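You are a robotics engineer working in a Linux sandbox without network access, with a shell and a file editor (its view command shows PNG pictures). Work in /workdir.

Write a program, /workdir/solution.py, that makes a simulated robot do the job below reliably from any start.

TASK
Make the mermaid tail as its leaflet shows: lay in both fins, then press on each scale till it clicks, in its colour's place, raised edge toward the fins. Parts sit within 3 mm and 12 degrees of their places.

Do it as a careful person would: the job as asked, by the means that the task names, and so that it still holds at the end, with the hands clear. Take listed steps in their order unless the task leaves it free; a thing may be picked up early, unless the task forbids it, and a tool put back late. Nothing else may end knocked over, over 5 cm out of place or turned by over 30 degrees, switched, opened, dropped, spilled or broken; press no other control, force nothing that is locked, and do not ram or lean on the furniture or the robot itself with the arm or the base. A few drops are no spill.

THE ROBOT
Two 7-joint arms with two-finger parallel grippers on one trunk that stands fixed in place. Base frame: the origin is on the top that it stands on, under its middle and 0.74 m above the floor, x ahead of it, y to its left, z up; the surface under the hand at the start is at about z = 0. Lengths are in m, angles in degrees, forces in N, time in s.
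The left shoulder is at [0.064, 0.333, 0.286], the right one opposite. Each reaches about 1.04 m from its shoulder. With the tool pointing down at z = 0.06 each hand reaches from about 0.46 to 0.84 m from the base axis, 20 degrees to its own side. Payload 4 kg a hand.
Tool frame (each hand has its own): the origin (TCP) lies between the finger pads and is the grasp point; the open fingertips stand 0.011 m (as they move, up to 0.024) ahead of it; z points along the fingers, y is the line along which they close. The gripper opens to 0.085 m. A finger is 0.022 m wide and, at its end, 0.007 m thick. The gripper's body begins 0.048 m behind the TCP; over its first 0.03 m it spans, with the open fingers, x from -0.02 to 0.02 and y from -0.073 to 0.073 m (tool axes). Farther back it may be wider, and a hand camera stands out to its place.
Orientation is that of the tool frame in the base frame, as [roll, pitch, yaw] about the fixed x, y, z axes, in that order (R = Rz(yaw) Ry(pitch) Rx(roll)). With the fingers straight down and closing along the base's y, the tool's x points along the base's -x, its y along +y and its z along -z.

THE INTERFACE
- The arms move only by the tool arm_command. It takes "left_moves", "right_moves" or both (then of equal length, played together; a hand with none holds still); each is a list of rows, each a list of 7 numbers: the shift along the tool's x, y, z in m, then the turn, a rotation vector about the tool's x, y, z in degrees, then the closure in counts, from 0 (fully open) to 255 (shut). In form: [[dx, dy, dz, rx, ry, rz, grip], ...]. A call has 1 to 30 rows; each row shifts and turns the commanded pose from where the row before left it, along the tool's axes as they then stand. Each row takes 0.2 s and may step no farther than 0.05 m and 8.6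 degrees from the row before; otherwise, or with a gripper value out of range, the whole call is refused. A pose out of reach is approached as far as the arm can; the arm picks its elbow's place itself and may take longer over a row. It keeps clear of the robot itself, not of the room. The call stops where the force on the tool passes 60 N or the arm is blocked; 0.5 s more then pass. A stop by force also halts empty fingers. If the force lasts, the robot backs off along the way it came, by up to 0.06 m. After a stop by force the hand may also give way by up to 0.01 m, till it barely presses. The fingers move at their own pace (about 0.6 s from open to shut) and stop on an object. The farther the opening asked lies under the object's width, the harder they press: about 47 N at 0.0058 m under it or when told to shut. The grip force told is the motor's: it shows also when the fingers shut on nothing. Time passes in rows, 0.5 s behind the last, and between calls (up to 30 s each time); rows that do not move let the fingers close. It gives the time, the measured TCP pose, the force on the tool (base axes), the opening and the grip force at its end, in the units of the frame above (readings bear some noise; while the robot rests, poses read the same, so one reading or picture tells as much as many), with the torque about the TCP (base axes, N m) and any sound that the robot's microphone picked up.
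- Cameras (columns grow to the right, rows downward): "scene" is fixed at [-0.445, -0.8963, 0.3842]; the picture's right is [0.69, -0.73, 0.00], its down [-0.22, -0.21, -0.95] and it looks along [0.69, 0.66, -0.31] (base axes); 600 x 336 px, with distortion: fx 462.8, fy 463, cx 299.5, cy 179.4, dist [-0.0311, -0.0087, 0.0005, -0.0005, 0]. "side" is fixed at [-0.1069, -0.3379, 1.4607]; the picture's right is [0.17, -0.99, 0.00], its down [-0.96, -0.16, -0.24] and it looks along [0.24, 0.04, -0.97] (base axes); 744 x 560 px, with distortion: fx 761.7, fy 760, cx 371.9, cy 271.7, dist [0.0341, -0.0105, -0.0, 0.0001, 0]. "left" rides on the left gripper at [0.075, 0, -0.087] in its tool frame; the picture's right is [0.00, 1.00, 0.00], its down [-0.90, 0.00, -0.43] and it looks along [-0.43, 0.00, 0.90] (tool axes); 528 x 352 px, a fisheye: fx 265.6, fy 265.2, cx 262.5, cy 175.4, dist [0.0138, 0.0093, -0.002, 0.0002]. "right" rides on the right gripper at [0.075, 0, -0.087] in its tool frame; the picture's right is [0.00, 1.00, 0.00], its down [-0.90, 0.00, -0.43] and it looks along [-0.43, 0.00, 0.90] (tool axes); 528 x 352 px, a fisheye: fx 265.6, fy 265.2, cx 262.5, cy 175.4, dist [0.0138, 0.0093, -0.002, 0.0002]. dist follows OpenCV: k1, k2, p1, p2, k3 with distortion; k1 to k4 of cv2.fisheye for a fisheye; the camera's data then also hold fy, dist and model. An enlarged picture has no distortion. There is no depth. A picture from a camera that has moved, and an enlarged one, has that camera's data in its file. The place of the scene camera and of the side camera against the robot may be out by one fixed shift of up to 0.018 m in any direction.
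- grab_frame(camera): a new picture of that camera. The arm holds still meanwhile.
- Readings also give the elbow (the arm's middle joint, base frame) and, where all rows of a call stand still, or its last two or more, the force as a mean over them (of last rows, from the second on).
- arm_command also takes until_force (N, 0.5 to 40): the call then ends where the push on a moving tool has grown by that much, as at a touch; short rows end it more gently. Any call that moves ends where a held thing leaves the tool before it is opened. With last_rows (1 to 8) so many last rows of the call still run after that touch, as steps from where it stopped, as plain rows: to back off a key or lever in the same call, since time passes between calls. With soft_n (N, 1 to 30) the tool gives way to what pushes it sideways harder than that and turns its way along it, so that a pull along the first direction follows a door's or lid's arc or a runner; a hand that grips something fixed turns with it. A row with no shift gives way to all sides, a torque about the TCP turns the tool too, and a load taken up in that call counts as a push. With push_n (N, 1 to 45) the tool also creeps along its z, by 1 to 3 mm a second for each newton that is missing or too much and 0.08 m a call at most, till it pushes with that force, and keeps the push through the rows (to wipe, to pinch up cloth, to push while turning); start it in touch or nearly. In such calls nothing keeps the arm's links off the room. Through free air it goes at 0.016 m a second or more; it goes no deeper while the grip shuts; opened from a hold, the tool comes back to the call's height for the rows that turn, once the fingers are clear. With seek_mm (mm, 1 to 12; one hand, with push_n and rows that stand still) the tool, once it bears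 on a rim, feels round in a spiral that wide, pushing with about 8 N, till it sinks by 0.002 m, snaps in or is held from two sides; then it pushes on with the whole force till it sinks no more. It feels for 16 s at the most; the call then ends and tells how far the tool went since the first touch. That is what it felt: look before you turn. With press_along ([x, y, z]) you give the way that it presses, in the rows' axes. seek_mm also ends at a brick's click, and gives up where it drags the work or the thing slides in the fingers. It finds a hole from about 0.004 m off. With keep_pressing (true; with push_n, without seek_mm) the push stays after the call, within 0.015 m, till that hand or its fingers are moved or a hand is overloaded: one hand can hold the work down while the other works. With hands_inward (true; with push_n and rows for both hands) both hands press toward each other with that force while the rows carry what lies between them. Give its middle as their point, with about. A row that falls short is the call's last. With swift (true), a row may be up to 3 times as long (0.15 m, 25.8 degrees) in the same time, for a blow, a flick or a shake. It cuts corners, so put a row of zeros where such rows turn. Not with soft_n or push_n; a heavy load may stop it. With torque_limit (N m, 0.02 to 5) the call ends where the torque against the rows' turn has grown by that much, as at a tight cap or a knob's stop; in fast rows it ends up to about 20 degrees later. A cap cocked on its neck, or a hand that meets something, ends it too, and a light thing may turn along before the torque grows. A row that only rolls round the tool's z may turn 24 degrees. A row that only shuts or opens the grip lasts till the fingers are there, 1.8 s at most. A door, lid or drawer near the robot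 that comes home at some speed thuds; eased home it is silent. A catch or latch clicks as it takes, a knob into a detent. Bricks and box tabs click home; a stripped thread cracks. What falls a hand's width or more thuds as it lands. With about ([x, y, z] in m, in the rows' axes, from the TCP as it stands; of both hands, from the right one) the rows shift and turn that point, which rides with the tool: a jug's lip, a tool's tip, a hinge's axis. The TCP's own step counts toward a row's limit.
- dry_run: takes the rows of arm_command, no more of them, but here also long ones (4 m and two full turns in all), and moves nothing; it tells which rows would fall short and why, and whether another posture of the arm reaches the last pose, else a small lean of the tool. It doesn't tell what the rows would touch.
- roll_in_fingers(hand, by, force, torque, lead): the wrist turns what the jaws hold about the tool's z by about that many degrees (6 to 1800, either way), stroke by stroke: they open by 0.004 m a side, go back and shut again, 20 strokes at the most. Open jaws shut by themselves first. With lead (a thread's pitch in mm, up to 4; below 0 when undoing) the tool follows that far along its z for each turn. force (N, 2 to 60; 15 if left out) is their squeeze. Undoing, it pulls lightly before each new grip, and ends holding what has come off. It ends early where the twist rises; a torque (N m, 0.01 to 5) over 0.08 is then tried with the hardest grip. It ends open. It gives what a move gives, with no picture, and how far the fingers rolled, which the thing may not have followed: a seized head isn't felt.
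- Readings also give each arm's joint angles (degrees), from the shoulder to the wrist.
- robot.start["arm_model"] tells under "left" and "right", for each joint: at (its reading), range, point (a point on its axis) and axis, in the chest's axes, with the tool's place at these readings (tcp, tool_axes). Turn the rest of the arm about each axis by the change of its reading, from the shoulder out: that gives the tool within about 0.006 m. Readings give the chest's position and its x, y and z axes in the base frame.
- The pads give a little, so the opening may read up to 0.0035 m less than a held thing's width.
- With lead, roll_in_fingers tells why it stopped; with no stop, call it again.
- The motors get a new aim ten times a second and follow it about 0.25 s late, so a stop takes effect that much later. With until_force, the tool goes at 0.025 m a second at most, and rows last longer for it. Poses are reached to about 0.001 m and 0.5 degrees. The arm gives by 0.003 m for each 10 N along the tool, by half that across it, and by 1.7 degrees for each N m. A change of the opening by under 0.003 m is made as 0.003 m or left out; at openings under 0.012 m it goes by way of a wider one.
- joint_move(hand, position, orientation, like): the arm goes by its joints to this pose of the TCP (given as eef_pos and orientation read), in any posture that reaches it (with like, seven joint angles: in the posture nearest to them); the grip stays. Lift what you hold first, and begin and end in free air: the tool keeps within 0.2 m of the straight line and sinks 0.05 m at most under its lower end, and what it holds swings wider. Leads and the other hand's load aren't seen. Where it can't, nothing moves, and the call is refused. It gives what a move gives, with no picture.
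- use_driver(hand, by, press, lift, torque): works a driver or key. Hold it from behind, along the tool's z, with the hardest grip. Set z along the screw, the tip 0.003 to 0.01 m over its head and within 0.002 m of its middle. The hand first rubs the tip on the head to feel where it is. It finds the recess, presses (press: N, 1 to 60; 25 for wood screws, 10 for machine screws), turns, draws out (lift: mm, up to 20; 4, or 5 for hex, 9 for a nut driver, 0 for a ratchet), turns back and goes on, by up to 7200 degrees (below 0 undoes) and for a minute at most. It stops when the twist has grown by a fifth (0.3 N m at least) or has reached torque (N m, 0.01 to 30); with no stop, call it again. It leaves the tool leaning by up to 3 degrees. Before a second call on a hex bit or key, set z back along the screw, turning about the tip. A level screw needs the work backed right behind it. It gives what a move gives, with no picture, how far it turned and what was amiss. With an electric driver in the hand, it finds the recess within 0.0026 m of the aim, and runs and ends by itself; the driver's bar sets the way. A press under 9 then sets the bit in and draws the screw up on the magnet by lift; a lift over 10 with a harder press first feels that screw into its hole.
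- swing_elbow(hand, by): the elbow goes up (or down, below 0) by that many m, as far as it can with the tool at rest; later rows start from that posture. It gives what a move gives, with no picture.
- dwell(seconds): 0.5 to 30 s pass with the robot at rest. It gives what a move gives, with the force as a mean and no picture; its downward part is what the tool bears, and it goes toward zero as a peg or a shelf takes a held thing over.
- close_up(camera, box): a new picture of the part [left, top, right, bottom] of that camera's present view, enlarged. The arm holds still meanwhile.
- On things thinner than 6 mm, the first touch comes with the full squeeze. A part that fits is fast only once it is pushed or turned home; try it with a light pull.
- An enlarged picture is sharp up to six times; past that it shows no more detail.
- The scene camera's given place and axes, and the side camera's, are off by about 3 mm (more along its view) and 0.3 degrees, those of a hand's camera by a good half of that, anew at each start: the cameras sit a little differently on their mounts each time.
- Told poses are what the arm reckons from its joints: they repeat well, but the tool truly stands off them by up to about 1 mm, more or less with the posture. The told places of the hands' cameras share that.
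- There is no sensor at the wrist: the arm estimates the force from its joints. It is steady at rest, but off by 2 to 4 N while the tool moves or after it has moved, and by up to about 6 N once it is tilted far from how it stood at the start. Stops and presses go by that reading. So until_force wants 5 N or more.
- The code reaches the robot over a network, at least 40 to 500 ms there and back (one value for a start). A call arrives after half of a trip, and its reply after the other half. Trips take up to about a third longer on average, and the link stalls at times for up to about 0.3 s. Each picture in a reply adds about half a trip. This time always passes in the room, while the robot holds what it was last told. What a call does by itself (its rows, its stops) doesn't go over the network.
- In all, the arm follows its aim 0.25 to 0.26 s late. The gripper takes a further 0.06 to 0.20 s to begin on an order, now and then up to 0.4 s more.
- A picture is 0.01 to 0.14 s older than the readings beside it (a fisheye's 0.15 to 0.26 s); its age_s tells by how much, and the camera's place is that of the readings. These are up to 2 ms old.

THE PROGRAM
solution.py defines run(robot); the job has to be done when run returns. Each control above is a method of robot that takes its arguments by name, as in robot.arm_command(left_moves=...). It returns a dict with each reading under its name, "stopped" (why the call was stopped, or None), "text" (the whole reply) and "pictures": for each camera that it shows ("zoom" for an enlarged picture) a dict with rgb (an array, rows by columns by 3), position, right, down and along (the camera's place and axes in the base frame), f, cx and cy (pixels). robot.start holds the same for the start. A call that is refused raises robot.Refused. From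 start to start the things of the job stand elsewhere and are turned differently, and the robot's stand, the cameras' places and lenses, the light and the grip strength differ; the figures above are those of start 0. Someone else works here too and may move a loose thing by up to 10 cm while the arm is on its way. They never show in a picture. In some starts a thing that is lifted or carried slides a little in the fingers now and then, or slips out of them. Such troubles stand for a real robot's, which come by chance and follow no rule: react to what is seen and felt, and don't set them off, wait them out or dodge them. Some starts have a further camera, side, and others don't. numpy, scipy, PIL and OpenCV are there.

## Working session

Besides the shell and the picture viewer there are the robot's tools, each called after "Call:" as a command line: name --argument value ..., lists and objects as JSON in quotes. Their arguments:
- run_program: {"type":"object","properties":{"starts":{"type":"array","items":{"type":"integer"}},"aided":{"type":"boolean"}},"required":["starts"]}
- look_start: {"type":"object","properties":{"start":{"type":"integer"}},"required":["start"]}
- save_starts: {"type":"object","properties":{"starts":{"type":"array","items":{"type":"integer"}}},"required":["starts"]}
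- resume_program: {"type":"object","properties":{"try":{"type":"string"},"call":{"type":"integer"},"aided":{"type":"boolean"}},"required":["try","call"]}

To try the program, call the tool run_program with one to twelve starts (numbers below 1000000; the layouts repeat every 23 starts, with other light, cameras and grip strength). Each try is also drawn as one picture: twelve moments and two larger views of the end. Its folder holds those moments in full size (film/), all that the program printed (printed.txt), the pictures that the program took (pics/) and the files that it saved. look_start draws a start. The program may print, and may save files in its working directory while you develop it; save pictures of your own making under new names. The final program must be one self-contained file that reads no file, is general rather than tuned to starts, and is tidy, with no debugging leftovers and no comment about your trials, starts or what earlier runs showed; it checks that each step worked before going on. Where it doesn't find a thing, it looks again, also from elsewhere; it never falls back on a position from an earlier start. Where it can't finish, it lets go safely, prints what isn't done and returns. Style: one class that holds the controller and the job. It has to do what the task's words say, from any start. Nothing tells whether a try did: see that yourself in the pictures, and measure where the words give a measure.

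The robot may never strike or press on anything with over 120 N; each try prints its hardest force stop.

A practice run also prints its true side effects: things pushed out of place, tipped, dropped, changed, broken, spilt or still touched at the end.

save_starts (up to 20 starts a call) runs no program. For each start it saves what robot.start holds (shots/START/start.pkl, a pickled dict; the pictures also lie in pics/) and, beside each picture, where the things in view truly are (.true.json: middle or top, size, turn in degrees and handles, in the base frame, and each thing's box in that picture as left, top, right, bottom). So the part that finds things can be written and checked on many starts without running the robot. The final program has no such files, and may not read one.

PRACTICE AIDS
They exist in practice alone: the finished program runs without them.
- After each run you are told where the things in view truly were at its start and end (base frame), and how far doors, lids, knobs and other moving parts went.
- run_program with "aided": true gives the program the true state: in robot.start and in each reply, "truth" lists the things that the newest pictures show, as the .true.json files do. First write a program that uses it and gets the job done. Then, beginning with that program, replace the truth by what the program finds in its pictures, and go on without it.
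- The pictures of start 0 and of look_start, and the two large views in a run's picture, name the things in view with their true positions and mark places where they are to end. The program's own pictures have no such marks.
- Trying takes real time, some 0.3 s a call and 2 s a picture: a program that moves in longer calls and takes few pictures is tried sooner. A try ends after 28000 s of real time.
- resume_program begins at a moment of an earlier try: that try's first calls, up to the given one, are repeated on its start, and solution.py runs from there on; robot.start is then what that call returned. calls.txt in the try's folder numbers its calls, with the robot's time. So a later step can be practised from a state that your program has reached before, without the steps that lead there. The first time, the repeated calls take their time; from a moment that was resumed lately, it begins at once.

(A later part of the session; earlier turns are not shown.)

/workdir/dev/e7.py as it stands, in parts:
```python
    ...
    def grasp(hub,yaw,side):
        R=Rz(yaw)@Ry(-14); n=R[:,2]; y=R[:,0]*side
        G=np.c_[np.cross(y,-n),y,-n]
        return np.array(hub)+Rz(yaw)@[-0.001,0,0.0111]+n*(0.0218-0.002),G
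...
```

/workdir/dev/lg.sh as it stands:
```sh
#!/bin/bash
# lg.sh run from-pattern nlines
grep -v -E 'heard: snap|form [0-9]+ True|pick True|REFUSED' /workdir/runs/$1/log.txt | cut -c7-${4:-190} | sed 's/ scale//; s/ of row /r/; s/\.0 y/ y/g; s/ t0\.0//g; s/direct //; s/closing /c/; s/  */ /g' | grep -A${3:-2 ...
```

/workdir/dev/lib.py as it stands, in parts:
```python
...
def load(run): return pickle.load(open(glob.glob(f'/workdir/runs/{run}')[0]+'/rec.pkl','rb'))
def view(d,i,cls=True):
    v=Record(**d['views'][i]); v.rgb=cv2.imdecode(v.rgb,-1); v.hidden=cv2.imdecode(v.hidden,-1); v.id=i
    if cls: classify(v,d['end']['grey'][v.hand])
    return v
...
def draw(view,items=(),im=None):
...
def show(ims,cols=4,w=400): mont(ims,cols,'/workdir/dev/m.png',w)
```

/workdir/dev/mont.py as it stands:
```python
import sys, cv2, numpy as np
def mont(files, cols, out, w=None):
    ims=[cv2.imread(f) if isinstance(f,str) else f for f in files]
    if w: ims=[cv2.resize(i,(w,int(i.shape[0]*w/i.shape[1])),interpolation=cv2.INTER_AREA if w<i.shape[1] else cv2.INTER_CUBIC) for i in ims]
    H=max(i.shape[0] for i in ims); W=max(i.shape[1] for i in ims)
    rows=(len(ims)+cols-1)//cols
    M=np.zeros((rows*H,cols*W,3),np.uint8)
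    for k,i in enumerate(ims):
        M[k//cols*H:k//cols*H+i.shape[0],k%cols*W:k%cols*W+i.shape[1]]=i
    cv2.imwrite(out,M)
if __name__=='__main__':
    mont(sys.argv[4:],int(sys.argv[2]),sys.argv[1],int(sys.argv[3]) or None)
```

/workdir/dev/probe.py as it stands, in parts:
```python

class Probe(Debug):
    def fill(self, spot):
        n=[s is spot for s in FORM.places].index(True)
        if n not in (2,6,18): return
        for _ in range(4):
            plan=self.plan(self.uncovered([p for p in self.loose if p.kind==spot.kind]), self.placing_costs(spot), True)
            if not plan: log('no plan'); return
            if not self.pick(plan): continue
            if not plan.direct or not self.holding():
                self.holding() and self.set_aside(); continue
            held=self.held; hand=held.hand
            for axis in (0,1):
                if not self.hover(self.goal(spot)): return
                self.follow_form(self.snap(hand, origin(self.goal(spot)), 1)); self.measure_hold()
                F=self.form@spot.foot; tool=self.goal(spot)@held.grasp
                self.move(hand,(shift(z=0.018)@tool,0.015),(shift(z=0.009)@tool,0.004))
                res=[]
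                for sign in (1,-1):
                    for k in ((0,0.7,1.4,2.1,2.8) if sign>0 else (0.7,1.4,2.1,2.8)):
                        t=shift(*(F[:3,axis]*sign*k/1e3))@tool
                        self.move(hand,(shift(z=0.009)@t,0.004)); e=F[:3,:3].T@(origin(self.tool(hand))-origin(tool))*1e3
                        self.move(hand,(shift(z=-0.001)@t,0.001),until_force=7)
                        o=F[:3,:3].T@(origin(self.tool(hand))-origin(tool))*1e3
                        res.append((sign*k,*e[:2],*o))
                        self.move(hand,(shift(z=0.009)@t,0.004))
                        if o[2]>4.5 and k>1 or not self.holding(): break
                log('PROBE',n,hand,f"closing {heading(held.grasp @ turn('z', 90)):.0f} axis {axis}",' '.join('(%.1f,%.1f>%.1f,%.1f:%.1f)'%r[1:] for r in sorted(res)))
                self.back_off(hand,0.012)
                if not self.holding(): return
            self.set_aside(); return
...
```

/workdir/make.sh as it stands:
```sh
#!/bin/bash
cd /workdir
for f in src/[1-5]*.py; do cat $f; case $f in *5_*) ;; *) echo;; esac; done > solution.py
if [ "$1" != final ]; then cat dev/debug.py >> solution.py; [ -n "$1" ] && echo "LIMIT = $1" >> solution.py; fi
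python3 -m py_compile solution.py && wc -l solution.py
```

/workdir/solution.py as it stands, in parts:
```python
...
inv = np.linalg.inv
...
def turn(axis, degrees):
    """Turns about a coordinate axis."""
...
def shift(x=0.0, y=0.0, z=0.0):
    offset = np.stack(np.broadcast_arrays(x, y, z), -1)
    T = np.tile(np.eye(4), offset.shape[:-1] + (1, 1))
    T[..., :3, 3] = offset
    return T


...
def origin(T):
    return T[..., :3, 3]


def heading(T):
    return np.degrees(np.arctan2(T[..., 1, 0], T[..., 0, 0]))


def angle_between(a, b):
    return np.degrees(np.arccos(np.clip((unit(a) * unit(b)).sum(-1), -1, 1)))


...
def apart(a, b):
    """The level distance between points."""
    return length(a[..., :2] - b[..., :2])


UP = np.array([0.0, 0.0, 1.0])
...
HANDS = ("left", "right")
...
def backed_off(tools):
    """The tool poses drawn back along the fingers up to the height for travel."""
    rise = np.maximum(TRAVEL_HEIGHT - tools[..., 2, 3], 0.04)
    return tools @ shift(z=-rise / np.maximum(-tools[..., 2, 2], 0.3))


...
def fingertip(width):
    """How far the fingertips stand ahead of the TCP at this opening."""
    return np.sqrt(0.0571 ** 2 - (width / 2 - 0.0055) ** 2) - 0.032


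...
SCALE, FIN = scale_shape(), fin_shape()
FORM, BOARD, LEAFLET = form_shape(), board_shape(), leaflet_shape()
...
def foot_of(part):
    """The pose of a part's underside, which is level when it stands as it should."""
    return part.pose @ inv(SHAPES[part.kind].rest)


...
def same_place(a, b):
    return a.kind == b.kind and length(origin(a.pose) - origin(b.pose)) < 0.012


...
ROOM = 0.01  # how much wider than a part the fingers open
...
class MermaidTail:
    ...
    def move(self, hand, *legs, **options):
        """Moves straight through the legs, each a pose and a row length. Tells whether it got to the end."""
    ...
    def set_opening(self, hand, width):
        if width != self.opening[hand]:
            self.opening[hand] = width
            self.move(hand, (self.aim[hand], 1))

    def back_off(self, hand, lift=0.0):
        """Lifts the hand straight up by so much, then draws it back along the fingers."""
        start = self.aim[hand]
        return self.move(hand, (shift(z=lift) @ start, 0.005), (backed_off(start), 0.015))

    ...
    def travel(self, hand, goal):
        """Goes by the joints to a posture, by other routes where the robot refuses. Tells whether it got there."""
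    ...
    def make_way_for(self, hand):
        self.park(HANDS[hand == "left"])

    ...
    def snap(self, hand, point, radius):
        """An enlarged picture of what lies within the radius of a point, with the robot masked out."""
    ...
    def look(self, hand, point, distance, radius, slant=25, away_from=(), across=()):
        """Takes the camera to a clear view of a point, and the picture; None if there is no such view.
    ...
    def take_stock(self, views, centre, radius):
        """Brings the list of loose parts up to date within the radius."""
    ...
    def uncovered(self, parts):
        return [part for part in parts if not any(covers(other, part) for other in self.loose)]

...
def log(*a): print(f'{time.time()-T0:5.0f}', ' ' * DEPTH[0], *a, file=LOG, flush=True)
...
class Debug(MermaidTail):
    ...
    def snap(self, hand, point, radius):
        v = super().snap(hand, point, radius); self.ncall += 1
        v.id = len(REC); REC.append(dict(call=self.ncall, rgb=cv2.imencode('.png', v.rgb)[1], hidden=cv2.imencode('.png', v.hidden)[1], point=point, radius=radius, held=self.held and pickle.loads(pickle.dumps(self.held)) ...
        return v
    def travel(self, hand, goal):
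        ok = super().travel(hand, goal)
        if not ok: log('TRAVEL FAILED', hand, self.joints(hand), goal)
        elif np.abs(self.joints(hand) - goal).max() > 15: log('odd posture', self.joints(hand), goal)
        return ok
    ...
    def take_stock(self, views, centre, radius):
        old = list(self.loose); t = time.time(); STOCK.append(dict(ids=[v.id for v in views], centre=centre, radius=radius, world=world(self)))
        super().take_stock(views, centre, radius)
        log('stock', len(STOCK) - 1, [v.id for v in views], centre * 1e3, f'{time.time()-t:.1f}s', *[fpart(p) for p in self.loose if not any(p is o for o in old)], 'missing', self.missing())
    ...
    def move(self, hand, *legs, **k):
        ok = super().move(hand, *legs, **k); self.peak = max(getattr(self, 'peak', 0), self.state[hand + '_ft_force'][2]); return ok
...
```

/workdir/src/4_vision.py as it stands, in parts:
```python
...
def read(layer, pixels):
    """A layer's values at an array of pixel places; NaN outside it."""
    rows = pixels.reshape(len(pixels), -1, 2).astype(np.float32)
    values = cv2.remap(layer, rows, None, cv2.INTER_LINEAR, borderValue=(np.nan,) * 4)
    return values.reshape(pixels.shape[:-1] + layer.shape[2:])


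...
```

```bash
cd /workdir && for s in 13 0; do echo "#### $s"; dev/lg.sh 020_start$s 'plan 0' 999 150 | grep -E 'plan|FAILED|left the|SEARCH' | cut -c1-125 | sed 's/== plan/P/; s/call //' | grep -B1 -E 'FAILED|left the|SEARCH|None|False' | grep -v '^--' | head -72; done
```

```text
#### 13
 P 0 155 fin 1 right fin[502.1 75.5 0 y-96.0]0.98 cost 66 True c90 lean 0 slant 0 0.3s
 P 1 181 fin 2 right white[575.2 -236.8 10.5 y-120.2 t6.3]0.97 cost 434 False c-90 lean 0 slant 12 0.6s
 P 4 280 white 1r2 right white[389.0 -222.1 12 y-96.6]0.99 cost 70 True c0 lean 0 slant 14 0.3s
 pick FAILED 0.0604
 P 6 330 white 2r2 left white[153.8 -172.3 0 y152.9]0.96 cost 157 True c0 lean 0 slant 14 0.4s
 P 7 365 white 1r3 left white[392.5 -218.1 16.9 y-108.5 t40.1]0.96 cost 530 False c105 lean 26 slant 8 0.9
 P 9 423 pink 2r3 left pink[270.1 -387.7 12 y-89.4]0.97 cost 124 True c0 lean 0 slant 14 0.5s
 P 10 457 white 3r3 left white[146.6 422.2 0 y52.5]0.91 cost 532 False c-90 lean 46 slant 32 1.3s
 P 14 585 pink 3r4 left pink[373.8 433.2 3.8 y50.2 t21.4]0.98 cost 155 True c0 lean 0 slant 10 0.6s
 pick FAILED 0.0604
 P 15 604 pink 3r4 left pink[230.7 482.3 0 y150.5]1.00 cost 148 True c0 lean 0 slant 14 0.5s
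 # 615 1320.5 ['stopped (left hand): the held thing left the tool']
 TRAVEL FAILED left [ 34.3 22. 9.3 126.6 -33.3 31.7 11. ] [ 44.9 21.7 15. 126.8 -36.9 29.9 0.8]
 SEARCH NEAR [336.1 108.7 107.3]
 P 16 629 pink 3r4 left pink[332.3 108.9 14 y-91.2]0.99 cost 440 False c90 lean 0 slant 14 8.8s
 P 19 729 pink 1r5 right pink[134.5 204.8 0 y-36.5]1.00 cost 264 True c180 lean 26 slant 29 0.3s
 P 20 765 white 2r5 None 2.6s
 P 21 829 white 2r5 right white[479.4 -239.7 0 y150.7]0.98 cost 123 True c0 lean 0 slant 14 0.4s
 # 839 1803.1 ['stopped in row 1 (right hand): the held thing left the tool']
 pick FAILED 0.06
 P 22 847 white 2r5 right white[476.1 -237.5 3.5 y140.4 t38.7]1.00 cost 525 False c105 lean 26 slant 8 1.0
 P 23 873 white 2r5 right white[518.9 -238.7 0 y-60.2]0.98 cost 187 True c0 lean 0 slant 14 0.4s
 P 24 907 pink 3r5 right pink[410.0 210.2 10.4 y-69.1 t49.6]0.98 cost 464 False c105 lean 0 slant 36 0.6s
 P 26 969 purple 1r6 right purple[383.3 -306.1 12 y-96.1]0.98 cost 122 True c0 lean 0 slant 14 0.2s
 P 27 1003 pink 2r6 left pink[314.6 -454.9 0 y-62.7]0.94 cost 493 False c-105 lean 8 slant 22 0.5s
 P 28 1030 pink 2r6 right pink[479.7 -360.7 0 y-60.0]1.00 cost 147 True c0 lean 0 slant 14 0.3s
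 P 29 1066 pink 3r6 left pink[372.9 435.0 5.3 y41.9 t38.0]0.98 cost 537 False c120 lean 0 slant 26 0.6s
 P 31 1123 purple 4r6 left purple[193.8 -469.3 0 y-53.4]1.00 cost 173 True c0 lean 8 slant 16 0.3s
 TRAVEL FAILED left [ 67.8 53.5 -1.3 51.3 -24.4 59.4 -1.9] [ 80.1 66.7 0. 31.5 -1. 65.7 -115.5]
 pick FAILED 0.0604
 P 32 1128 purple 4r6 left purple[193.8 -469.3 0 y-53.4]1.00 cost 293 True c0 lean 8 slant 16 0.3s
 TRAVEL FAILED left [ 67.6 53.5 -1.8 51.4 -24. 59.3 -2.1] [ 80.1 66.7 0. 31.5 -1. 65.7 -115.5]
 pick FAILED 0.0604
 P 33 1132 purple 4r6 left purple[193.8 -469.3 0 y-53.4]1.00 cost 413 True c0 lean 8 slant 16 0.4s
 TRAVEL FAILED left [ 67.5 53.5 -2.2 51.4 -23.5 59.2 -2.3] [ 80.1 66.7 0. 31.5 -1. 65.7 -115.5]
 pick FAILED 0.0604
 P 34 1136 purple 4r6 left purple[193.8 -469.3 0 y-53.4]1.00 cost 533 True c0 lean 8 slant 16 0.3s
 TRAVEL FAILED left [ 68. 53.5 -0.8 51.4 -24.9 59.4 -1.6] [ 80.1 66.7 0. 31.5 -1. 65.7 -115.5]
 pick FAILED 0.0604
 P 35 1140 purple 4r6 left purple[193.8 -469.3 0 y-53.4]1.00 cost 653 True c0 lean 8 slant 16 0.3s
 TRAVEL FAILED left [ 67.9 53.5 -1.3 51.2 -24.4 59.4 -1.9] [ 80.1 66.7 0. 31.5 -1. 65.7 -115.5]
 pick FAILED 0.0604
 P 36 1144 purple 4r6 right purple[193.8 -469.3 0 y-53.4]1.00 cost 715 False c-90 lean 36 slant 22 
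 P 37 1169 purple 4r6 right purple[359.3 -501.7 0 y-118.6]1.00 cost 120 True c0 lean 0 slant 14 0.3
 pick FAILED 0.06
 P 38 1187 purple 4r6 right purple[361.6 -499.3 4.7 y-126.4 t38.3]0.98 cost 513 False c120 lean 0 slant 26
 P 39 1211 purple 4r6 right purple[360.3 -500.2 0 y89.5]1.00 cost 189 True c0 lean 0 slant 14 0.3s
 pick FAILED 0.0608
 P 40 1229 purple 4r6 right purple[360.0 -502.0 4.2 y79.5 t38.1]0.99 cost 589 False c105 lean 26 slant 8 0
 P 41 1255 purple 4r6 right purple[359.4 -500.5 0 y-120.4]0.99 cost 307 True c0 lean 0 slant 14 0.3
 pick FAILED 0.06
 P 42 1273 purple 4r6 right purple[360.7 -500.6 4.8 y-130.0 t38.4]0.98 cost 595 False c120 lean 0 slant 26
 P 43 1297 purple 4r6 right purple[360.0 -499.9 0 y89.1]1.00 cost 376 True c0 lean 0 slant 14 0.3s
 pick FAILED 0.0596
 P 44 1315 purple 4r6 right purple[359.3 -495.7 4.4 y79.5 t38.2]0.99 cost 682 False c90 lean 26 slant 14 0
 P 45 1340 purple 4r6 right purple[359.3 -500.9 0 y-120.4]0.96 cost 497 True c0 lean 0 slant 14 0.3
 pick FAILED 0.06
 P 46 1358 purple 4r6 right purple[358.5 -505.1 5 y-129.7 t38.4]0.97 cost 679 False c120 lean 0 slant 26
#### 0
 P 0 142 fin 1 right fin[534.0 116.5 0 y20.8]0.95 cost 84 True c-90 lean 0 slant 0 0.2s
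 pick FAILED 0.0572
 P 1 160 fin 1 right purple[461.7 -208.8 1.1 y140.8 t13.3]0.98 cost 433 False c90 lean 0 slant 4 0.6s
 P 2 184 fin 1 right fin[470.6 -251.0 0 y57.6]0.98 cost 79 True c-90 lean 0 slant 0 0.2s
 P 3 210 fin 2 None 0.1s
 P 10 528 white 3r3 right white[189.0 -534.8 0 y4.7]1.00 cost 215 True c0 lean 8 slant 16 0.6s
 pick FAILED 0.06
 P 11 535 white 3r3 right white[381.9 237.4 4.9 y128.1 t39.1]0.97 cost 488 False c-105 lean 26 slant 8 0.8
 P 14 627 pink 2r4 right pink[403.1 -3.3 0 y105.8]0.97 cost 124 True c180 lean 0 slant 14 0.5s
 pick FAILED 0.06
 P 18 741 pink 1r5 right pink[160.8 -111.4 0 y-73.2]0.96 cost 130 True c0 lean 0 slant 14 0.4s
 P 19 775 white 2r5 right white[190.7 -535.2 0.7 y4.9 t4.7]0.97 cost 529 False c-90 lean 36 slant 18 0.9s
 P 21 833 pink 3r5 right pink[354.4 -684.9 0 y60.6]0.91 cost 134 True c0 lean 0 slant 14 0.4s
 P 22 866 purple 1r6 right purple[162.4 144.0 0 y171.8]0.98 cost 432 False c90 lean 0 slant 14 0.4s
 P 25 968 pink 3r6 right pink[403.1 -3.0 0 y106.6]0.92 cost 252 True c180 lean 0 slant 14 0.5s
 pick FAILED 0.06
 P 26 984 pink 3r6 right pink[403.0 -2.8 0 y106.7]0.93 cost 371 True c180 lean 0 slant 14 0.4s
 pick FAILED 0.06
 P 27 999 pink 3r6 right pink[403.2 -2.9 0 y106.5]0.95 cost 487 True c180 lean 0 slant 14 0.5s
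 pick FAILED 0.06
 P 28 1014 pink 3r6 right pink[403.1 -3.0 0 y106.7]0.93 cost 600 False c90 lean 0 slant 14 0.6s
 P 29 1039 pink 3r6 right pink[480.2 -20.5 0 y0.2]0.98 cost 123 True c0 lean 0 slant 14 0.4s
 P 30 1073 purple 4r6 right purple[133.2 -408.0 0 y-59.2]0.99 cost 525 False c-90 lean 46 slant 32 
```

```bash
cd /workdir && sed -n '283,300p' runs/020_start13/calls.txt | tr '\n' ';'; echo; sed -n '1172,1186p' runs/020_start13/calls.txt | tr '\n' ';'; echo; sed -n '972,986p' runs/020_start0/calls.txt | tr '\n' ';'; echo; dev/lg.sh 020_start13 'plan 4 ' 4;  dev/lg.sh 020_start13 'plan 37 ' 9; dev/lg.sh 020_start0 'plan 25 ' 5; ls runs/020_start0 runs/020_start0/pics | head -20
```

```text
283 590.1 s dwell;284 590.5 s close_up;285 595.3 s joint_move;286 596.6 s dwell;287 597.0 s close_up;288 599.0 s arm_command;289 602.4 s arm_command;290 603.8 s arm_command;291 605.3 s arm_command;292 607.3 s arm_command;293 609.0 s joint_move;294 610.3 s dwell;295 610.6 s close_up;296 613.7 s joint_move;297 615.0 s dwell;298 615.3 s close_up;299 620.9 s joint_move;300 622.1 s dwell;
1172 2505.5 s dwell;1173 2505.8 s close_up;1174 2510.4 s joint_move;1175 2511.7 s dwell;1176 2512.0 s close_up;1177 2514.0 s arm_command;1178 2517.4 s arm_command;1179 2518.8 s arm_command;1180 2520.3 s arm_command;1181 2522.4 s arm_command;1182 2524.2 s joint_move;1183 2525.5 s dwell;1184 2525.8 s close_up;1185 2529.2 s joint_move;1186 2530.5 s dwell;
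972 1966.2 s close_up;973 1971.2 s joint_move;974 1972.5 s dwell;975 1972.7 s close_up;976 1974.8 s arm_command;977 1977.8 s arm_command;978 1979.7 s arm_command;979 1981.4 s joint_move;980 1982.6 s dwell;981 1982.9 s close_up;982 1986.5 s joint_move;983 1987.8 s dwell;984 1988.0 s close_up;985 1991.6 s joint_move;986 1992.9 s dwell;
 == plan 4 call 280 white 1r2 right white[389.0 -222.1 12 y-96.6]0.99 cost 70 True c0 lean 0 slant 14 0.3s
 stock 27 [78, 77] [ 389. -222.1 23.1] 0.3s white[389.0 -221.4 12 y-96.2]0.97 missing 0
 stock 28 [79, 80] [ 389. -222.1 23.1] 0.6s purple[382.5 -306.6 12 y-96.6]0.95 white[392.5 -218.1 16.9 y-108.5 t40.1]0.96 white[479.0 -239.7 0 y151.6]0.97 missing 0
 pick FAILED 0.0604
 == plan 5 call 298 white 1r2 right white[239.2 312.7 12 y156.4]0.99 cost 121 True c180 lean 0 slant 14 0.3s
 == plan 37 call 1169 purple 4r6 right purple[359.3 -501.7 0 y-118.6]1.00 cost 120 True c0 lean 0 slant 14 0.3s
 stock 87 [251, 250] [ 359.3 -501.7 11.1] 0.3s purple[359.2 -501.0 0 y-118.4]0.98 missing 0
 stock 88 [252, 253] [ 359.3 -501.7 11.1] 0.3s purple[361.6 -499.3 4.7 y-126.4 t38.3]0.98 missing 0
 pick FAILED 0.06
 == plan 38 call 1187 purple 4r6 right purple[361.6 -499.3 4.7 y-126.4 t38.3]0.98 cost 513 False c120 lean 0 slant 26 0.7s
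 stock 89 [255, 254] [ 360.4 -506.1 13.4] 0.3s purple[361.6 -500.4 3.6 y-127.3 t37.8]0.99 missing 0
 hold 256 True [ 0.2 0.3 -0. ] [-2.2 0.6 0.5]
 lower 0.1 err [0.4 0.1] F [-0.1 -1.9 4. ]
 stock 90 [257, 258] [ 360. -500. 11.1] 0.3s purple[360.3 -500.2 0 y89.5]1.00 missing 0
 lies [-0.2 -0.3 -0. ] [ 0. -0. -0.5]
 == plan 25 call 968 pink 3r6 right pink[403.1 -3.0 0 y106.6]0.92 cost 252 True c180 lean 0 slant 14 0.5s
 stock 78 [219, 218] [403.1 -3. 11.1] 0.4s pink[402.8 -2.9 0 y106.1]0.98 missing 0
 stock 79 [220, 221] [403.1 -3. 11.1] 0.4s pink[403.0 -2.8 0 y106.7]0.93 missing 0
 pick FAILED 0.06
 == plan 26 call 984 pink 3r6 right pink[403.0 -2.8 0 y106.7]0.93 cost 371 True c180 lean 0 slant 14 0.4s
 stock 80 [223, 222] [403. -2.8 11.1] 0.4s pink[403.2 -2.9 0 y106.1]0.96 missing 0
runs/020_start0:
calls.txt
film
film.png
log.txt
pics
printed.txt
rec.pkl
solution.py

runs/020_start0/pics:
000_left.json
000_left.png
000_right.json
000_right.png
000_scene.json
000_scene.png
000_side.json
000_side.png
005_zoom.json
```

```bash
cd /workdir && grep -v -E 'heard: snap|form [0-9]+ True|pick True|REFUSED|stock' runs/020_start7/log.txt | cut -c7-140 | sed 's/ scale//; s/ of row /r/; s/\.0 y/ y/g; s/ t0\.0//g; s/direct //; s/closing /c/; s/  */ /g; s/ F \[.*//; s/== plan/P/' | awk '/^ lower/{printf "%s", " L" $2; next} /^ lies|^ press True/{next} /^ hold/{printf "%s", $0; next} {printf "\n%s", $0}' | cut -c1-420 | head -70
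```

```text
 odd posture [ -6.8 -0.1 20.5 107.8 -18.2 82.5 121.2] [-27.1 0.4 0. 107.1 -18.2 82.5 121. ]
 fixtures [0, 1, 2, 3, 4, 5, 6, 7] [303.2 -6.1 0 y-89.9] leaflet [537.0 11.9 0 y-1.0] ['[272.3 -315.2 0 y3.1]', '
 calibrated [304.7 -4.6 0 y-89.9] ['[-1.8 -0.9 3.7] [ 0.1 -0. 0. ]', '[-0.7 -2.7 1.8] [-0.1 -0.1 0.1]'] views to 16
 P 0 call 160 fin 1 right fin[466.1 137.1 0 y-68.4]0.97 cost 68 True c90 lean 0 slant 0 0.4s hold 55 True [-0.7 -0.4 -0. ] [ 0. -0.2 0. ] L-0.1
 P 1 call 186 fin 2 right purple[488.0 -171.6 2.4 y-14.0 t15.0]0.98 cost 462 False c-90 lean 16 slant 15 0.5s hold 60 True [0.6 0.3 0.1] [0.4 1.9 0.4] L0.8
 P 2 call 212 fin 2 right fin[458.1 -171.7 0 y-91.1]0.98 cost 74 True c90 lean 0 slant 0 0.3s hold 66 True [-0.1 -0.3 -0. ] [ 0. -0.1 0.4] L0.3
 P 3 call 250 purple 1r1 right purple[460.5 180.1 0 y90.1]1.00 cost 113 True c0 lean 0 slant 1
 pick FAILED 0.0605
 P 4 call 268 purple 1r1 right purple[452.2 -404.0 0 y76.4]1.00 cost 113 True c0 lean 0 slant 
 pick FAILED 0.0605
 P 5 call 286 purple 1r1 right purple[192.5 221.9 2.6 y75.9 t18.4]0.98 cost 122 True c180 lean 0 slan
 SEARCH NEAR [303.8 -24.5 110.3]
 P 6 call 314 purple 1r1 right purple[304.9 -37.5 18.4 y-87.5 t16.3]0.99 cost 442 False c90 lean 0 sl hold 89 True [-0. -0.3 0. ] [ 1.1 0.4 -0.5] L-0.4
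 P 7 call 338 purple 1r1 right purple[460.5 -120.2 0 y-29.7]1.00 cost 113 True c0 lean 0 slant hold 95 True [-0.2 0.1 0. ] [-0.3 0. 0. ] L1.3
 P 8 call 372 white 1r2 right white[396.7 237.1 12 y-42.6]1.00 cost 114 True c0 lean 0 slant 1
 pick FAILED 0.0605
 P 9 call 390 white 1r2 right white[238.0 -224.1 12 y-137.9]0.99 cost 128 True c0 lean 16 slan hold 105 True [-0.1 0.2 0. ] [-0. 0. 0.] L1.1
 P 10 call 423 white 2r2 right white[486.9 -275.0 0 y38.2]0.98 cost 133 True c180 lean 0 slant
 pick FAILED 0.0605
 P 11 call 441 white 2r2 left white[163.9 5.9 0 y80.5]0.96 cost 162 True c180 lean 0 slant 14  hold 115 True [-0.3 0.6 0. ] [-1.1 0. -0. ] L1.6
 P 12 call 476 white 1r3 right white[240.2 473.7 0 y58.4]0.98 cost 261 True c0 lean 26 slant 2
 pick FAILED 0.0605
 P 13 call 495 white 1r3 right white[491.2 -271.1 0 y34.8]0.99 cost 252 True c180 lean 0 slant hold 125 True [ 1. 2.3 -3.3] [61.3 0. 0. ] hold 126 True [ 2. 1.9 -0. ] [1.8 0. 0. ] L-1.4
 P 14 call 524 white 1r3 right white[492.7 -272.2 0 y34.6]0.99 cost 252 True c180 lean 0 slant hold 132 True [ 0.5 -0.5 0. ] [-1. 0. -0.] L2.1
 P 15 call 557 pink 2r3 left pink[404.4 394.0 12 y159.0]0.99 cost 104 True c0 lean 0 slant 14 
 # 569 1282.7 ['stopped in row 7 (left hand): the held thing left the tool']
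 SEARCH NEAR [425.2 386. 110.4]
 P 16 call 606 pink 2r3 left pink[469.0 -17.3 0 y53.8]0.99 cost 130 True c0 lean 0 slant 14 0.
 # 619 1388.2 ['stopped (left hand): the held thing left the tool']
 TRAVEL FAILED left [ 47.4 39.5 5.4 92. -11.7 61.5 66.6] [ 52.4 21.9 15. 126.5 -36.7 28.2 -6.9]
 SEARCH NEAR [348.4 -3.7 101.8]
 P 17 call 633 pink 2r3 left pink[310.9 43.7 17.7 y162.1 t38.5]0.99 cost 569 False c120 lean 36 slant hold 157 True [0.2 0.8 0. ] [1. 0.5 0.3] L0.9
 P 18 call 657 pink 2r3 left pink[439.5 -41.8 0 y-120.1]0.99 cost 129 True c0 lean 0 slant 14  hold 163 True [ 0.7 -0.4 -0. ] [ 0. -0. -0.] L1.3
 P 19 call 690 white 3r3 left white[195.3 503.3 0 y60.9]0.99 cost 480 False c-90 lean 26 slant hold 168 True [-2.2 -0.3 0. ] [-0.5 -0.1 1.1] L-0.5
 P 20 call 714 white 3r3 left white[261.3 498.5 0 y-59.2]0.98 cost 181 True c0 lean 0 slant 14 hold 174 True [ 0.8 -1.6 -0. ] [ 1. -0. -0.] L1.4
 P 21 call 748 purple 1r4 right purple[474.9 283.3 0 y122.3]0.99 cost 156 True c180 lean 0 sla
 pick FAILED 0.0598
 P 22 call 768 purple 1r4 right purple[357.3 -225.5 12 y64.3]0.94 cost 156 True c180 lean 0 sl
 pick FAILED 0.0598
 P 23 call 785 purple 1r4 right purple[451.8 -400.7 3.6 y66.4 t38.0]0.98 cost 523 False c120 lean 0 s
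 pick FAILED 0.053
 P 24 call 803 purple 1r4 right purple[451.0 -401.8 3.6 y64.2 t32.5]0.99 cost 283 True c0 lean 8 slan hold 192 True [-0. -0.4 0. ] [0.2 0. 0. ] L1.0
 P 25 call 838 pink 2r4 right pink[164.9 -99.9 0 y177.9]0.97 cost 133 True c0 lean 0 slant 14  hold 198 True [-0.1 0. -0. ] [0.1 0. 0. ] L0.9
 P 26 call 872 pink 3r4 left pink[438.3 382.5 0 y147.7]0.98 cost 154 True c0 lean 0 slant 14 0
 pick FAILED 0.0605
 P 27 call 891 pink 3r4 right pink[365.5 -474.4 0 y-2.2]0.98 cost 193 True c180 lean 0 slant 1 hold 208 True [ 0.5 0.1 -0. ] [-0.3 0. 0. ] L1.5
 P 28 call 927 purple 4r4 left purple[461.6 186.2 4.7 y99.5 t38.1]1.00 cost 303 True c0 lean 16 slant hold 214 True [ 1.2 -0. 0. ] [-0.3 -0. -0. ] L2.9 L4.7 L3.2 L3.0 L7.1 L6.7 L2.7 L3.0 L5.5 L6.9 L3.0 L3.0 L7.0 hold 216 True [-0. -0.1 -0. ] [ 0.3 -0. -0. ] L2.8 L2.9 L2.8 L3.0 L2.8 L6.0 L5.5 L2.9 L3.0 L3.0 L3.0 L3.0 L2.9 L2.7 L2.8 L6.7 hold 218 True [ 0. -0. 0.] [ 1.7 -0. -0. ] L2.9 L2.9 L3.3 L3.0 L7.0 L6.8 L3.0 L3.0
 P 29 call 1060 purple 4r4 left purple[459.7 187.2 0 y94.0]0.97 cost 248 True c0 lean 0 slant  hold 225 True [ 0.6 -0.7 -0. ] [1.2 0. 0. ] L1.5
 P 30 call 1095 pink 1r5 right pink[343.9 321.0 12 y24.4]1.00 cost 234 True c0 lean 26 slant 2 hold 231 True [-0.3 -0.2 -0. ] [ 0.2 -0. -0. ] L1.6
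 P 31 call 1132 white 2r5 None 0.3s
 fixtures [234, 235, 236, 237, 238, 239, 240, 241] [303.7 -6.0 0 y-89.7] leaflet [533.0 7.9 0 y-1.0] ['[305.0 315.0 0.0 
 P 32 call 1227 white 2r5 None 0.3s
 fixtures [264, 265, 266, 267, 268, 269, 270, 271] [303.5 -5.3 -0 y-89.6] leaflet [537.0 11.9 0 y-1.0] ['[304.9 313.9 0.
 P 33 call 1307 white 2r5 None 0.3s
 fixtures [290, 291, 292, 293, 294, 295, 296, 297] [303.3 -5.0 0 y-89.7] leaflet [537.0 11.9 0 y-1.0] ['[304.4 314.8 0.0
 P 34 call 1394 white 2r5 None 0.3s
```

```bash
cd /workdir && cat > dev/probe2.py <<'EOF'

import random
class Probe(Debug):
    def check_fins(self): pass
    def fill(self, spot):
        if spot is not FORM.places[0]: return
        rnd = random.Random(os.urandom(8)); used = []
        for trial in range(26):
            parts = [p for p in self.uncovered(self.loose) if p.kind != 'fin' and foot_of(p)[2, 2] > 0.999 and apart(origin(p.pose), np.zeros(3)) > 0.3]
            parts.sort(key=lambda p: sum(apart(origin(p.pose), u) < 0.02 for u in used) + rnd.random())
            any_grasp = np.where(SCALE.grasps.direct, 0, np.inf)
            for p in parts:
                plan = self.plan([p], dict.fromkeys(HANDS, any_grasp), True)
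                if plan and plan.direct and plan.cost < 150: break
            else: return
            hand, part = plan.hand, plan.part; centre = origin(part.pose); used.append(centre)
            self.make_way_for(hand); self.set_opening(hand, plan.width + ROOM)
            above = backed_off(part.pose @ plan.grasp)
            first = self.look(hand, centre, 0.25, 0.1, away_from=[origin(above @ self.mount[hand])])
            if not first or not self.travel(hand, plan.joints): continue
            self.take_stock([self.snap(hand, centre, 0.085), first], centre, 0.06)
            part = next((other for other in self.loose if same_place(other, part)), None)
            if part is None or foot_of(part)[2, 2] < 0.999: continue
            deeper, squeeze = rnd.choice([(0, 0.012), (0, 0.012), (0.0015, 0.012), (0, 0.003), (-0.0015, 0.012)])
            tool = part.pose @ plan.grasp @ shift(z=deeper)
            self.move(hand, (tool @ shift(z=-0.025), 0.02))
            ok = self.move(hand, (tool, 0.002), until_force=8)
            dev = inv(tool) @ self.tool(hand); F0 = np.array(self.state[hand + '_ft_force'])
            a = self.snap(hand, centre, 0.04).id
            self.set_opening(hand, plan.width - squeeze)
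            w, ff, F1 = self.state[hand + '_width'], self.state[hand + '_finger_force'], np.array(self.state[hand + '_ft_force'])
            self.snap(hand, centre, 0.04)
            log('TRIAL', a, hand, f"c{heading(plan.grasp @ turn('z', 90)):.0f} lean {angle_between(plan.grasp[:3,2], -UP):.0f} bite {(origin(plan.grasp@shift(z=fingertip(0.05)))[2]*-1e3):.1f}", 'deeper', deeper * 1e3, 'sq', squeeze * 1e3, ok, 'dev', origin(dev) * 1e3, 'w %.1f ff %.0f' % (w * 1e3, ff), F0, F1)
            self.set_opening(hand, plan.width + ROOM); self.back_off(hand)
Debug = Probe
EOF
./make.sh && cat dev/probe2.py >> solution.py && sed -i 's/^class Probe(Debug):/class Probe(Debug):/' solution.py && python3 -m py_compile solution.py
```

```text
1467 solution.py
```

Call:
run_program --starts '[7,13]'

```text
start 7: the program ran to its end; ended at 1225 s after 574 calls; force stops 0; side effects: none; picture: runs/021_start7/film.png
truly, at the start (base frame, m): tail form middle [0.305, -0.005, 0.01], turned -90.0 degrees; tail fin middle [0.467, 0.137, 0.005], turned -69.0 degrees; tail fin middle [0.459, -0.171, 0.005], turned -91.0 degrees; purple tail scale middle [0.476, 0.283, 0.01], turned 122.0 degrees; pink tail scale middle [0.366, -0.474, 0.01], turned -2.0 degrees; pink tail scale middle [0.405, 0.393, 0.022], turned 159.0 degrees; purple tail scale middle [0.19, 0.223, 0.011], turned 76.0 degrees; pink tail scale middle [0.165, -0.099, 0.01], turned 177.0 degrees; white tail scale middle [0.239, -0.224, 0.022], turned -138.0 degrees; pink tail scale middle [0.193, -0.436, 0.01], turned 107.0 degrees; purple tail scale middle [0.49, -0.171, 0.011], turned -14.0 degrees; pink tail scale middle [0.344, 0.32, 0.022], turned 24.0 degrees; pink tail scale middle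 [0.161, 0.346, 0.01], turned -78.0 degrees; purple tail scale middle [0.358, -0.226, 0.022], turned 65.0 degrees; white tail scale middle [0.487, -0.275, 0.01], turned 38.0 degrees; pink tail scale middle [0.469, -0.018, 0.01], turned 54.0 degrees
truly, at the end (base frame, m): tail form middle [0.305, -0.005, 0.01], turned -90.0 degrees; tail fin middle [0.467, 0.137, 0.005], turned -69.0 degrees; tail fin middle [0.459, -0.171, 0.005], turned -91.0 degrees; purple tail scale middle [0.476, 0.283, 0.01], turned 122.0 degrees; pink tail scale middle [0.366, -0.474, 0.01], turned -2.0 degrees; pink tail scale middle [0.404, 0.394, 0.022], turned 159.0 degrees; purple tail scale middle [0.19, 0.223, 0.011], turned 76.0 degrees; pink tail scale middle [0.165, -0.099, 0.01], turned 177.0 degrees; white tail scale middle [0.24, -0.223, 0.022], turned -138.0 degrees; pink tail scale middle [0.194, -0.437, 0.01], turned 106.0 degrees; purple tail scale middle [0.49, -0.171, 0.011], turned -14.0 degrees; pink tail scale middle [0.342, 0.32, 0.022], turned 25.0 degrees; pink tail scale middle [0.161, 0.346, 0.01], turned -78.0 degrees; purple tail scale middle [0.359, -0.207, 0.022], turned 17.0 degrees; white tail scale middle [0.494, -0.27, 0.01], turned 38.0 degrees; pink tail scale middle [0.47, -0.017, 0.01], turned 54.0 degrees
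laid 0 890s real

start 13: the program ran to its end; ended at 1021 s after 491 calls; force stops 0; side effects: none; picture: runs/021_start13/film.png
truly, at the start (base frame, m): tail form middle [0.305, -0.005, 0.01], turned -90.0 degrees; tail fin middle [0.502, 0.075, 0.005], turned -96.0 degrees; tail fin middle [0.582, -0.225, 0.005], turned -110.0 degrees; purple tail scale middle [0.531, 0.032, 0.01], turned -85.0 degrees; pink tail scale middle [0.27, -0.387, 0.022], turned -90.0 degrees; pink tail scale middle [0.134, 0.205, 0.01], turned -37.0 degrees; purple tail scale middle [0.372, 0.326, 0.022], turned 147.0 degrees; pink tail scale middle [0.314, -0.455, 0.01], turned -63.0 degrees; white tail scale middle [0.389, -0.221, 0.022], turned -97.0 degrees; pink tail scale middle [0.456, -0.466, 0.01], turned -174.0 degrees; purple tail scale middle [0.383, -0.306, 0.022], turned -97.0 degrees; pink tail scale middle [0.375, 0.436, 0.012], turned 51.0 degrees; pink tail scale middle [0.231, 0.482, 0.01], turned 150.0 degrees; purple tail scale middle [0.473, -0.064, 0.01], turned -65.0 degrees; white tail scale middle [0.154, -0.172, 0.01], turned 153.0 degrees; pink tail scale middle [0.415, 0.205, 0.016], turned -69.0 degrees
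truly, at the end (base frame, m): tail form middle [0.305, -0.005, 0.01], turned -90.0 degrees; tail fin middle [0.502, 0.075, 0.005], turned -96.0 degrees; tail fin middle [0.582, -0.225, 0.005], turned -110.0 degrees; purple tail scale middle [0.531, 0.032, 0.01], turned -85.0 degrees; pink tail scale middle [0.27, -0.383, 0.022], turned -90.0 degrees; pink tail scale middle [0.134, 0.205, 0.01], turned -37.0 degrees; purple tail scale middle [0.362, 0.329, 0.024], turned 136.0 degrees; pink tail scale middle [0.314, -0.455, 0.01], turned -63.0 degrees; white tail scale middle [0.389, -0.221, 0.022], turned -97.0 degrees; pink tail scale middle [0.457, -0.466, 0.01], turned -174.0 degrees; purple tail scale middle [0.379, -0.315, 0.024], turned -82.0 degrees; pink tail scale middle [0.375, 0.436, 0.012], turned 51.0 degrees; pink tail scale middle [0.232, 0.482, 0.01], turned 150.0 degrees; purple tail scale middle [0.48, -0.074, 0.012], turned -75.0 degrees; white tail scale middle [0.154, -0.172, 0.01], turned 153.0 degrees; pink tail scale middle [0.415, 0.205, 0.016], turned -69.0 degrees
laid 0 751s real
```

```bash
cd /workdir; for s in 7 13; do grep TRIAL runs/021_start$s/log.txt | cut -c14- | sed 's/  */ /g; s/deeper/d/'; echo; done
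```

```text
54 right c0 lean 8 bite 1.6 d 0.0 sq 12.0 True dev [0.2 0.6 0.1] w 50.0 ff 40 [-0.4 -1. 0.4] [-0.4 -1.3 1. ]
58 right c0 lean 0 bite 2.0 d 1.5 sq 12.0 True dev [ 0.4 0.2 -0. ] w 50.0 ff 39 [-0.8 -1.8 2.4] [-0.9 -1.8 2.9]
62 right c180 lean 0 bite 2.0 d 0.0 sq 3.0 True dev [-0.5 -0.4 -0.4] w 44.5 ff 0 [ 0.4 -1.3 2. ] [-0.4 0.2 2.3]
66 right c0 lean 26 bite -1.5 d 0.0 sq 3.0 True dev [ 0.3 -0.2 -0.7] w 49.6 ff 18 [-0.7 -1.2 0.7] [-0.6 -1.4 0.9]
70 left c0 lean 0 bite 2.0 d 1.5 sq 12.0 True dev [ 0. -0.1 -0.1] w 50.0 ff 40 [1.9 0.1 1.8] [ 1.7 -0.1 1.8]
74 left c0 lean 0 bite 2.0 d 0.0 sq 12.0 True dev [-0.1 -0.7 -0.3] w 50.0 ff 40 [ 2.5 -0.8 0.2] [ 2.4 -0.7 0.5]
78 left c0 lean 0 bite 2.0 d 0.0 sq 3.0 True dev [0.7 0.4 0.3] w 50.0 ff 18 [ 0.5 -0.5 0.5] [ 0.7 -0.5 0.7]
82 right c0 lean 0 bite 2.0 d 0.0 sq 12.0 True dev [-0.6 0.5 0.1] w 50.0 ff 40 [ 0. -0.8 2.7] [-0.1 -0.7 3.1]
86 right c180 lean 0 bite 2.0 d 1.5 sq 12.0 True dev [-0.3 0.1 -0.4] w 50.0 ff 39 [ 0.3 -1. 2.3] [ 0.3 -1.1 2.9]
90 right c0 lean 16 bite 0.6 d 0.0 sq 12.0 True dev [-0.3 -0.5 -0.2] w 49.6 ff 40 [-1.4 -1.2 2.2] [-1.5 -1.2 2.6]
94 left c0 lean 0 bite 3.5 d 0.0 sq 12.0 True dev [-0.1 0.1 -0.4] w 50.0 ff 40 [-0.3 0. 0.7] [ 0. -0.3 1. ]
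98 left c0 lean 0 bite 2.0 d 0.0 sq 12.0 True dev [-0.2 -0.2 -0.4] w 50.0 ff 40 [ 1. 0.5 -0.2] [0.9 0.4 0.3]
102 right c180 lean 0 bite 2.0 d 0.0 sq 12.0 True dev [ 0.4 0.3 -0.6] w 50.0 ff 40 [ 0.8 -1. 1.9] [2.1 0.1 2.7]
106 right c0 lean 16 bite 0.6 d 0.0 sq 12.0 True dev [-0.1 0. 0.3] w 50.0 ff 40 [-1.3 -0.9 2.2] [ 0.3 -0.3 2.1]
110 right c180 lean 0 bite 2.0 d 1.5 sq 12.0 True dev [0.1 0.2 0.3] w 50.0 ff 40 [ 0.1 -2.4 2.7] [ 0.1 -2.1 3.3]
114 right c180 lean 0 bite 2.0 d 0.0 sq 3.0 True dev [ 0.2 -0. -0.1] w 50.0 ff 18 [ 0.3 -0.8 2. ] [ 0.3 -0.8 2.4]
118 left c0 lean 0 bite 3.5 d 0.0 sq 3.0 True dev [-0.4 0.3 -0.4] w 50.0 ff 18 [ 0.9 -1. 0.3] [ 0.9 -1.1 0.9]
122 left c180 lean 26 bite -1.5 d -1.5 sq 12.0 True dev [-0.1 0.2 -0.9] w 50.0 ff 40 [-0.1 -1.9 -0.3] [ 0.4 -0.8 0. ]
126 right c0 lean 0 bite 2.0 d 0.0 sq 3.0 True dev [0.1 0.2 0. ] w 50.0 ff 18 [ 0.9 -2.1 1.9] [ 0.8 -2.2 2. ]
130 right c0 lean 8 bite 1.6 d -1.5 sq 12.0 True dev [-0.1 -0.3 0.1] w 50.0 ff 40 [-0.4 -1.3 1.2] [-0.4 -1.7 1.9]
134 left c0 lean 0 bite 2.0 d 0.0 sq 12.0 True dev [ 0.1 -0.4 -0.5] w 38.4 ff 0 [ 0. -0.9 0.5] [ 0.8 -0.3 1.6]
138 right c0 lean 0 bite 2.0 d -1.5 sq 12.0 True dev [ 0.1 -0.5 -0.5] w 38.8 ff 1 [ 1. -1.1 2.3] [ 0.9 -0.9 4. ]
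142 right c0 lean 16 bite 0.6 d 1.5 sq 12.0 True dev [ 0. -0.3 0.1] w 50.0 ff 40 [-0.8 0.3 1.3] [ 0.2 -0.8 1.5]
146 right c180 lean 0 bite 2.0 d 0.0 sq 12.0 True dev [-0.1 0.1 -0.5] w 50.0 ff 40 [ 0.1 -2.1 2.8] [ 0. -2.3 3.3]
150 left c0 lean 0 bite 3.5 d 0.0 sq 3.0 True dev [0.3 0.2 0.4] w 50.0 ff 17 [-0.7 -0.3 0.8] [-0.5 -0.3 1.6]
154 left c180 lean 26 bite -1.5 d 0.0 sq 12.0 True dev [-0.4 -0.1 -0.1] w 50.0 ff 40 [ 1. -1.9 1.4] [ 1. -1.9 2.1]

52 right c0 lean 0 bite 3.5 d 0.0 sq 12.0 True dev [-0.5 0.2 0.2] w 50.0 ff 45 [ 0.6 -2.7 1.5] [ 0.5 -2.8 2.3]
57 left c0 lean 0 bite 2.0 d 0.0 sq 3.0 True dev [-0.1 0.3 -0.1] w 50.0 ff 17 [-0.3 -0.7 0.4] [-0.3 -0.7 0.5]
61 left c0 lean 0 bite 2.0 d 1.5 sq 12.0 True dev [ 0.4 -0.4 -0.7] w 50.0 ff 46 [-0.6 1.5 1.1] [-0.5 0.8 0.6]
65 left c0 lean 0 bite 2.0 d 0.0 sq 12.0 True dev [ 0.1 -0.3 -0.1] w 50.0 ff 46 [0.5 0.7 1.6] [0.4 0.6 2. ]
69 left c0 lean 0 bite 2.0 d 0.0 sq 12.0 True dev [-0. -0.5 -0.5] w 50.0 ff 46 [ 1.4 -0.1 1. ] [ 1.4 -0.1 1.3]
73 left c0 lean 0 bite 2.0 d -1.5 sq 12.0 True dev [ 0.2 0.3 -0.3] w 38.0 ff 0 [0. 1. 0.7] [-0.2 1.1 0.8]
77 left c0 lean 0 bite 2.0 d -1.5 sq 12.0 True dev [ 0.3 0.4 -0.3] w 38.4 ff 0 [-1. -0.3 1.4] [-0.6 -0.6 2.4]
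81 right c0 lean 0 bite 2.0 d 0.0 sq 12.0 True dev [0. 0.1 0. ] w 50.0 ff 46 [-1.7 -3.7 0.1] [-1.7 -3.5 0.6]
85 right c180 lean 0 bite 2.0 d 1.5 sq 12.0 True dev [ 0.1 -0.4 0.1] w 50.0 ff 46 [-0.4 -3.4 0.4] [-0.2 -3.5 0.9]
90 right c0 lean 0 bite 2.0 d 0.0 sq 3.0 True dev [ 0.5 -0.2 -0.2] w 50.0 ff 17 [ 0.9 -2.2 1.1] [ 0.9 -2.3 1.1]
94 left c0 lean 0 bite 2.0 d 0.0 sq 3.0 True dev [ 0.3 -0.4 -0.7] w 50.0 ff 17 [-0.4 0.4 -0.9] [-0.4 0.4 -0.8]
98 left c0 lean 0 bite 2.0 d 1.5 sq 12.0 True dev [-0.2 0.5 -0.3] w 50.0 ff 46 [-0.6 0.6 1.3] [-0.6 0.5 1.5]
102 left c0 lean 0 bite 2.0 d -1.5 sq 12.0 True dev [-0.2 -0.1 -0.4] w 38.0 ff 0 [0.4 1.1 1.2] [0.3 1.3 1.1]
106 left c0 lean 0 bite 3.5 d 0.0 sq 12.0 True dev [-0.3 0.4 0. ] w 50.0 ff 46 [-0.2 0.8 1. ] [-0.2 1. 1.2]
114 right c0 lean 0 bite 2.0 d 0.0 sq 12.0 True dev [-0.3 -0.2 0.1] w 50.0 ff 45 [ 1.4 -2.5 0.8] [ 1.5 -2.5 1.1]
118 right c180 lean 0 bite 2.0 d 0.0 sq 12.0 True dev [-0.1 0.2 -0.2] w 50.0 ff 46 [-0.6 -3. 1.1] [-0.6 -2.8 1.3]
122 right c0 lean 0 bite 3.5 d -1.5 sq 12.0 True dev [-0.3 0.2 -0.2] w 50.0 ff 46 [ 0. -4.5 -0.4] [ 0.1 -4.3 0.4]
128 left c180 lean 0 bite 2.0 d 0.0 sq 12.0 True dev [ 0.7 -0.5 -0.4] w 50.0 ff 46 [0. 0.7 0.8] [-0.1 0.7 0.8]
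133 left c0 lean 0 bite 2.0 d 0.0 sq 3.0 True dev [ 0.1 -0.5 0.1] w 50.0 ff 16 [-1. 1.6 1.9] [-0.9 1.6 2.1]
```

```bash
cd /workdir && python3 - <<'EOF'
exec(open('/workdir/dev/lib.py').read())
a=[];b=[]
for r,ids in (('021_start7',(62,134,138)),('021_start13',(73,77,102))):
    d=load(r)
    for i in ids: a.append(draw(view(d,i,False))); b.append(draw(view(d,i+1,False)))
show(a+b,6,300)
EOF
```

```text
(no output)
```

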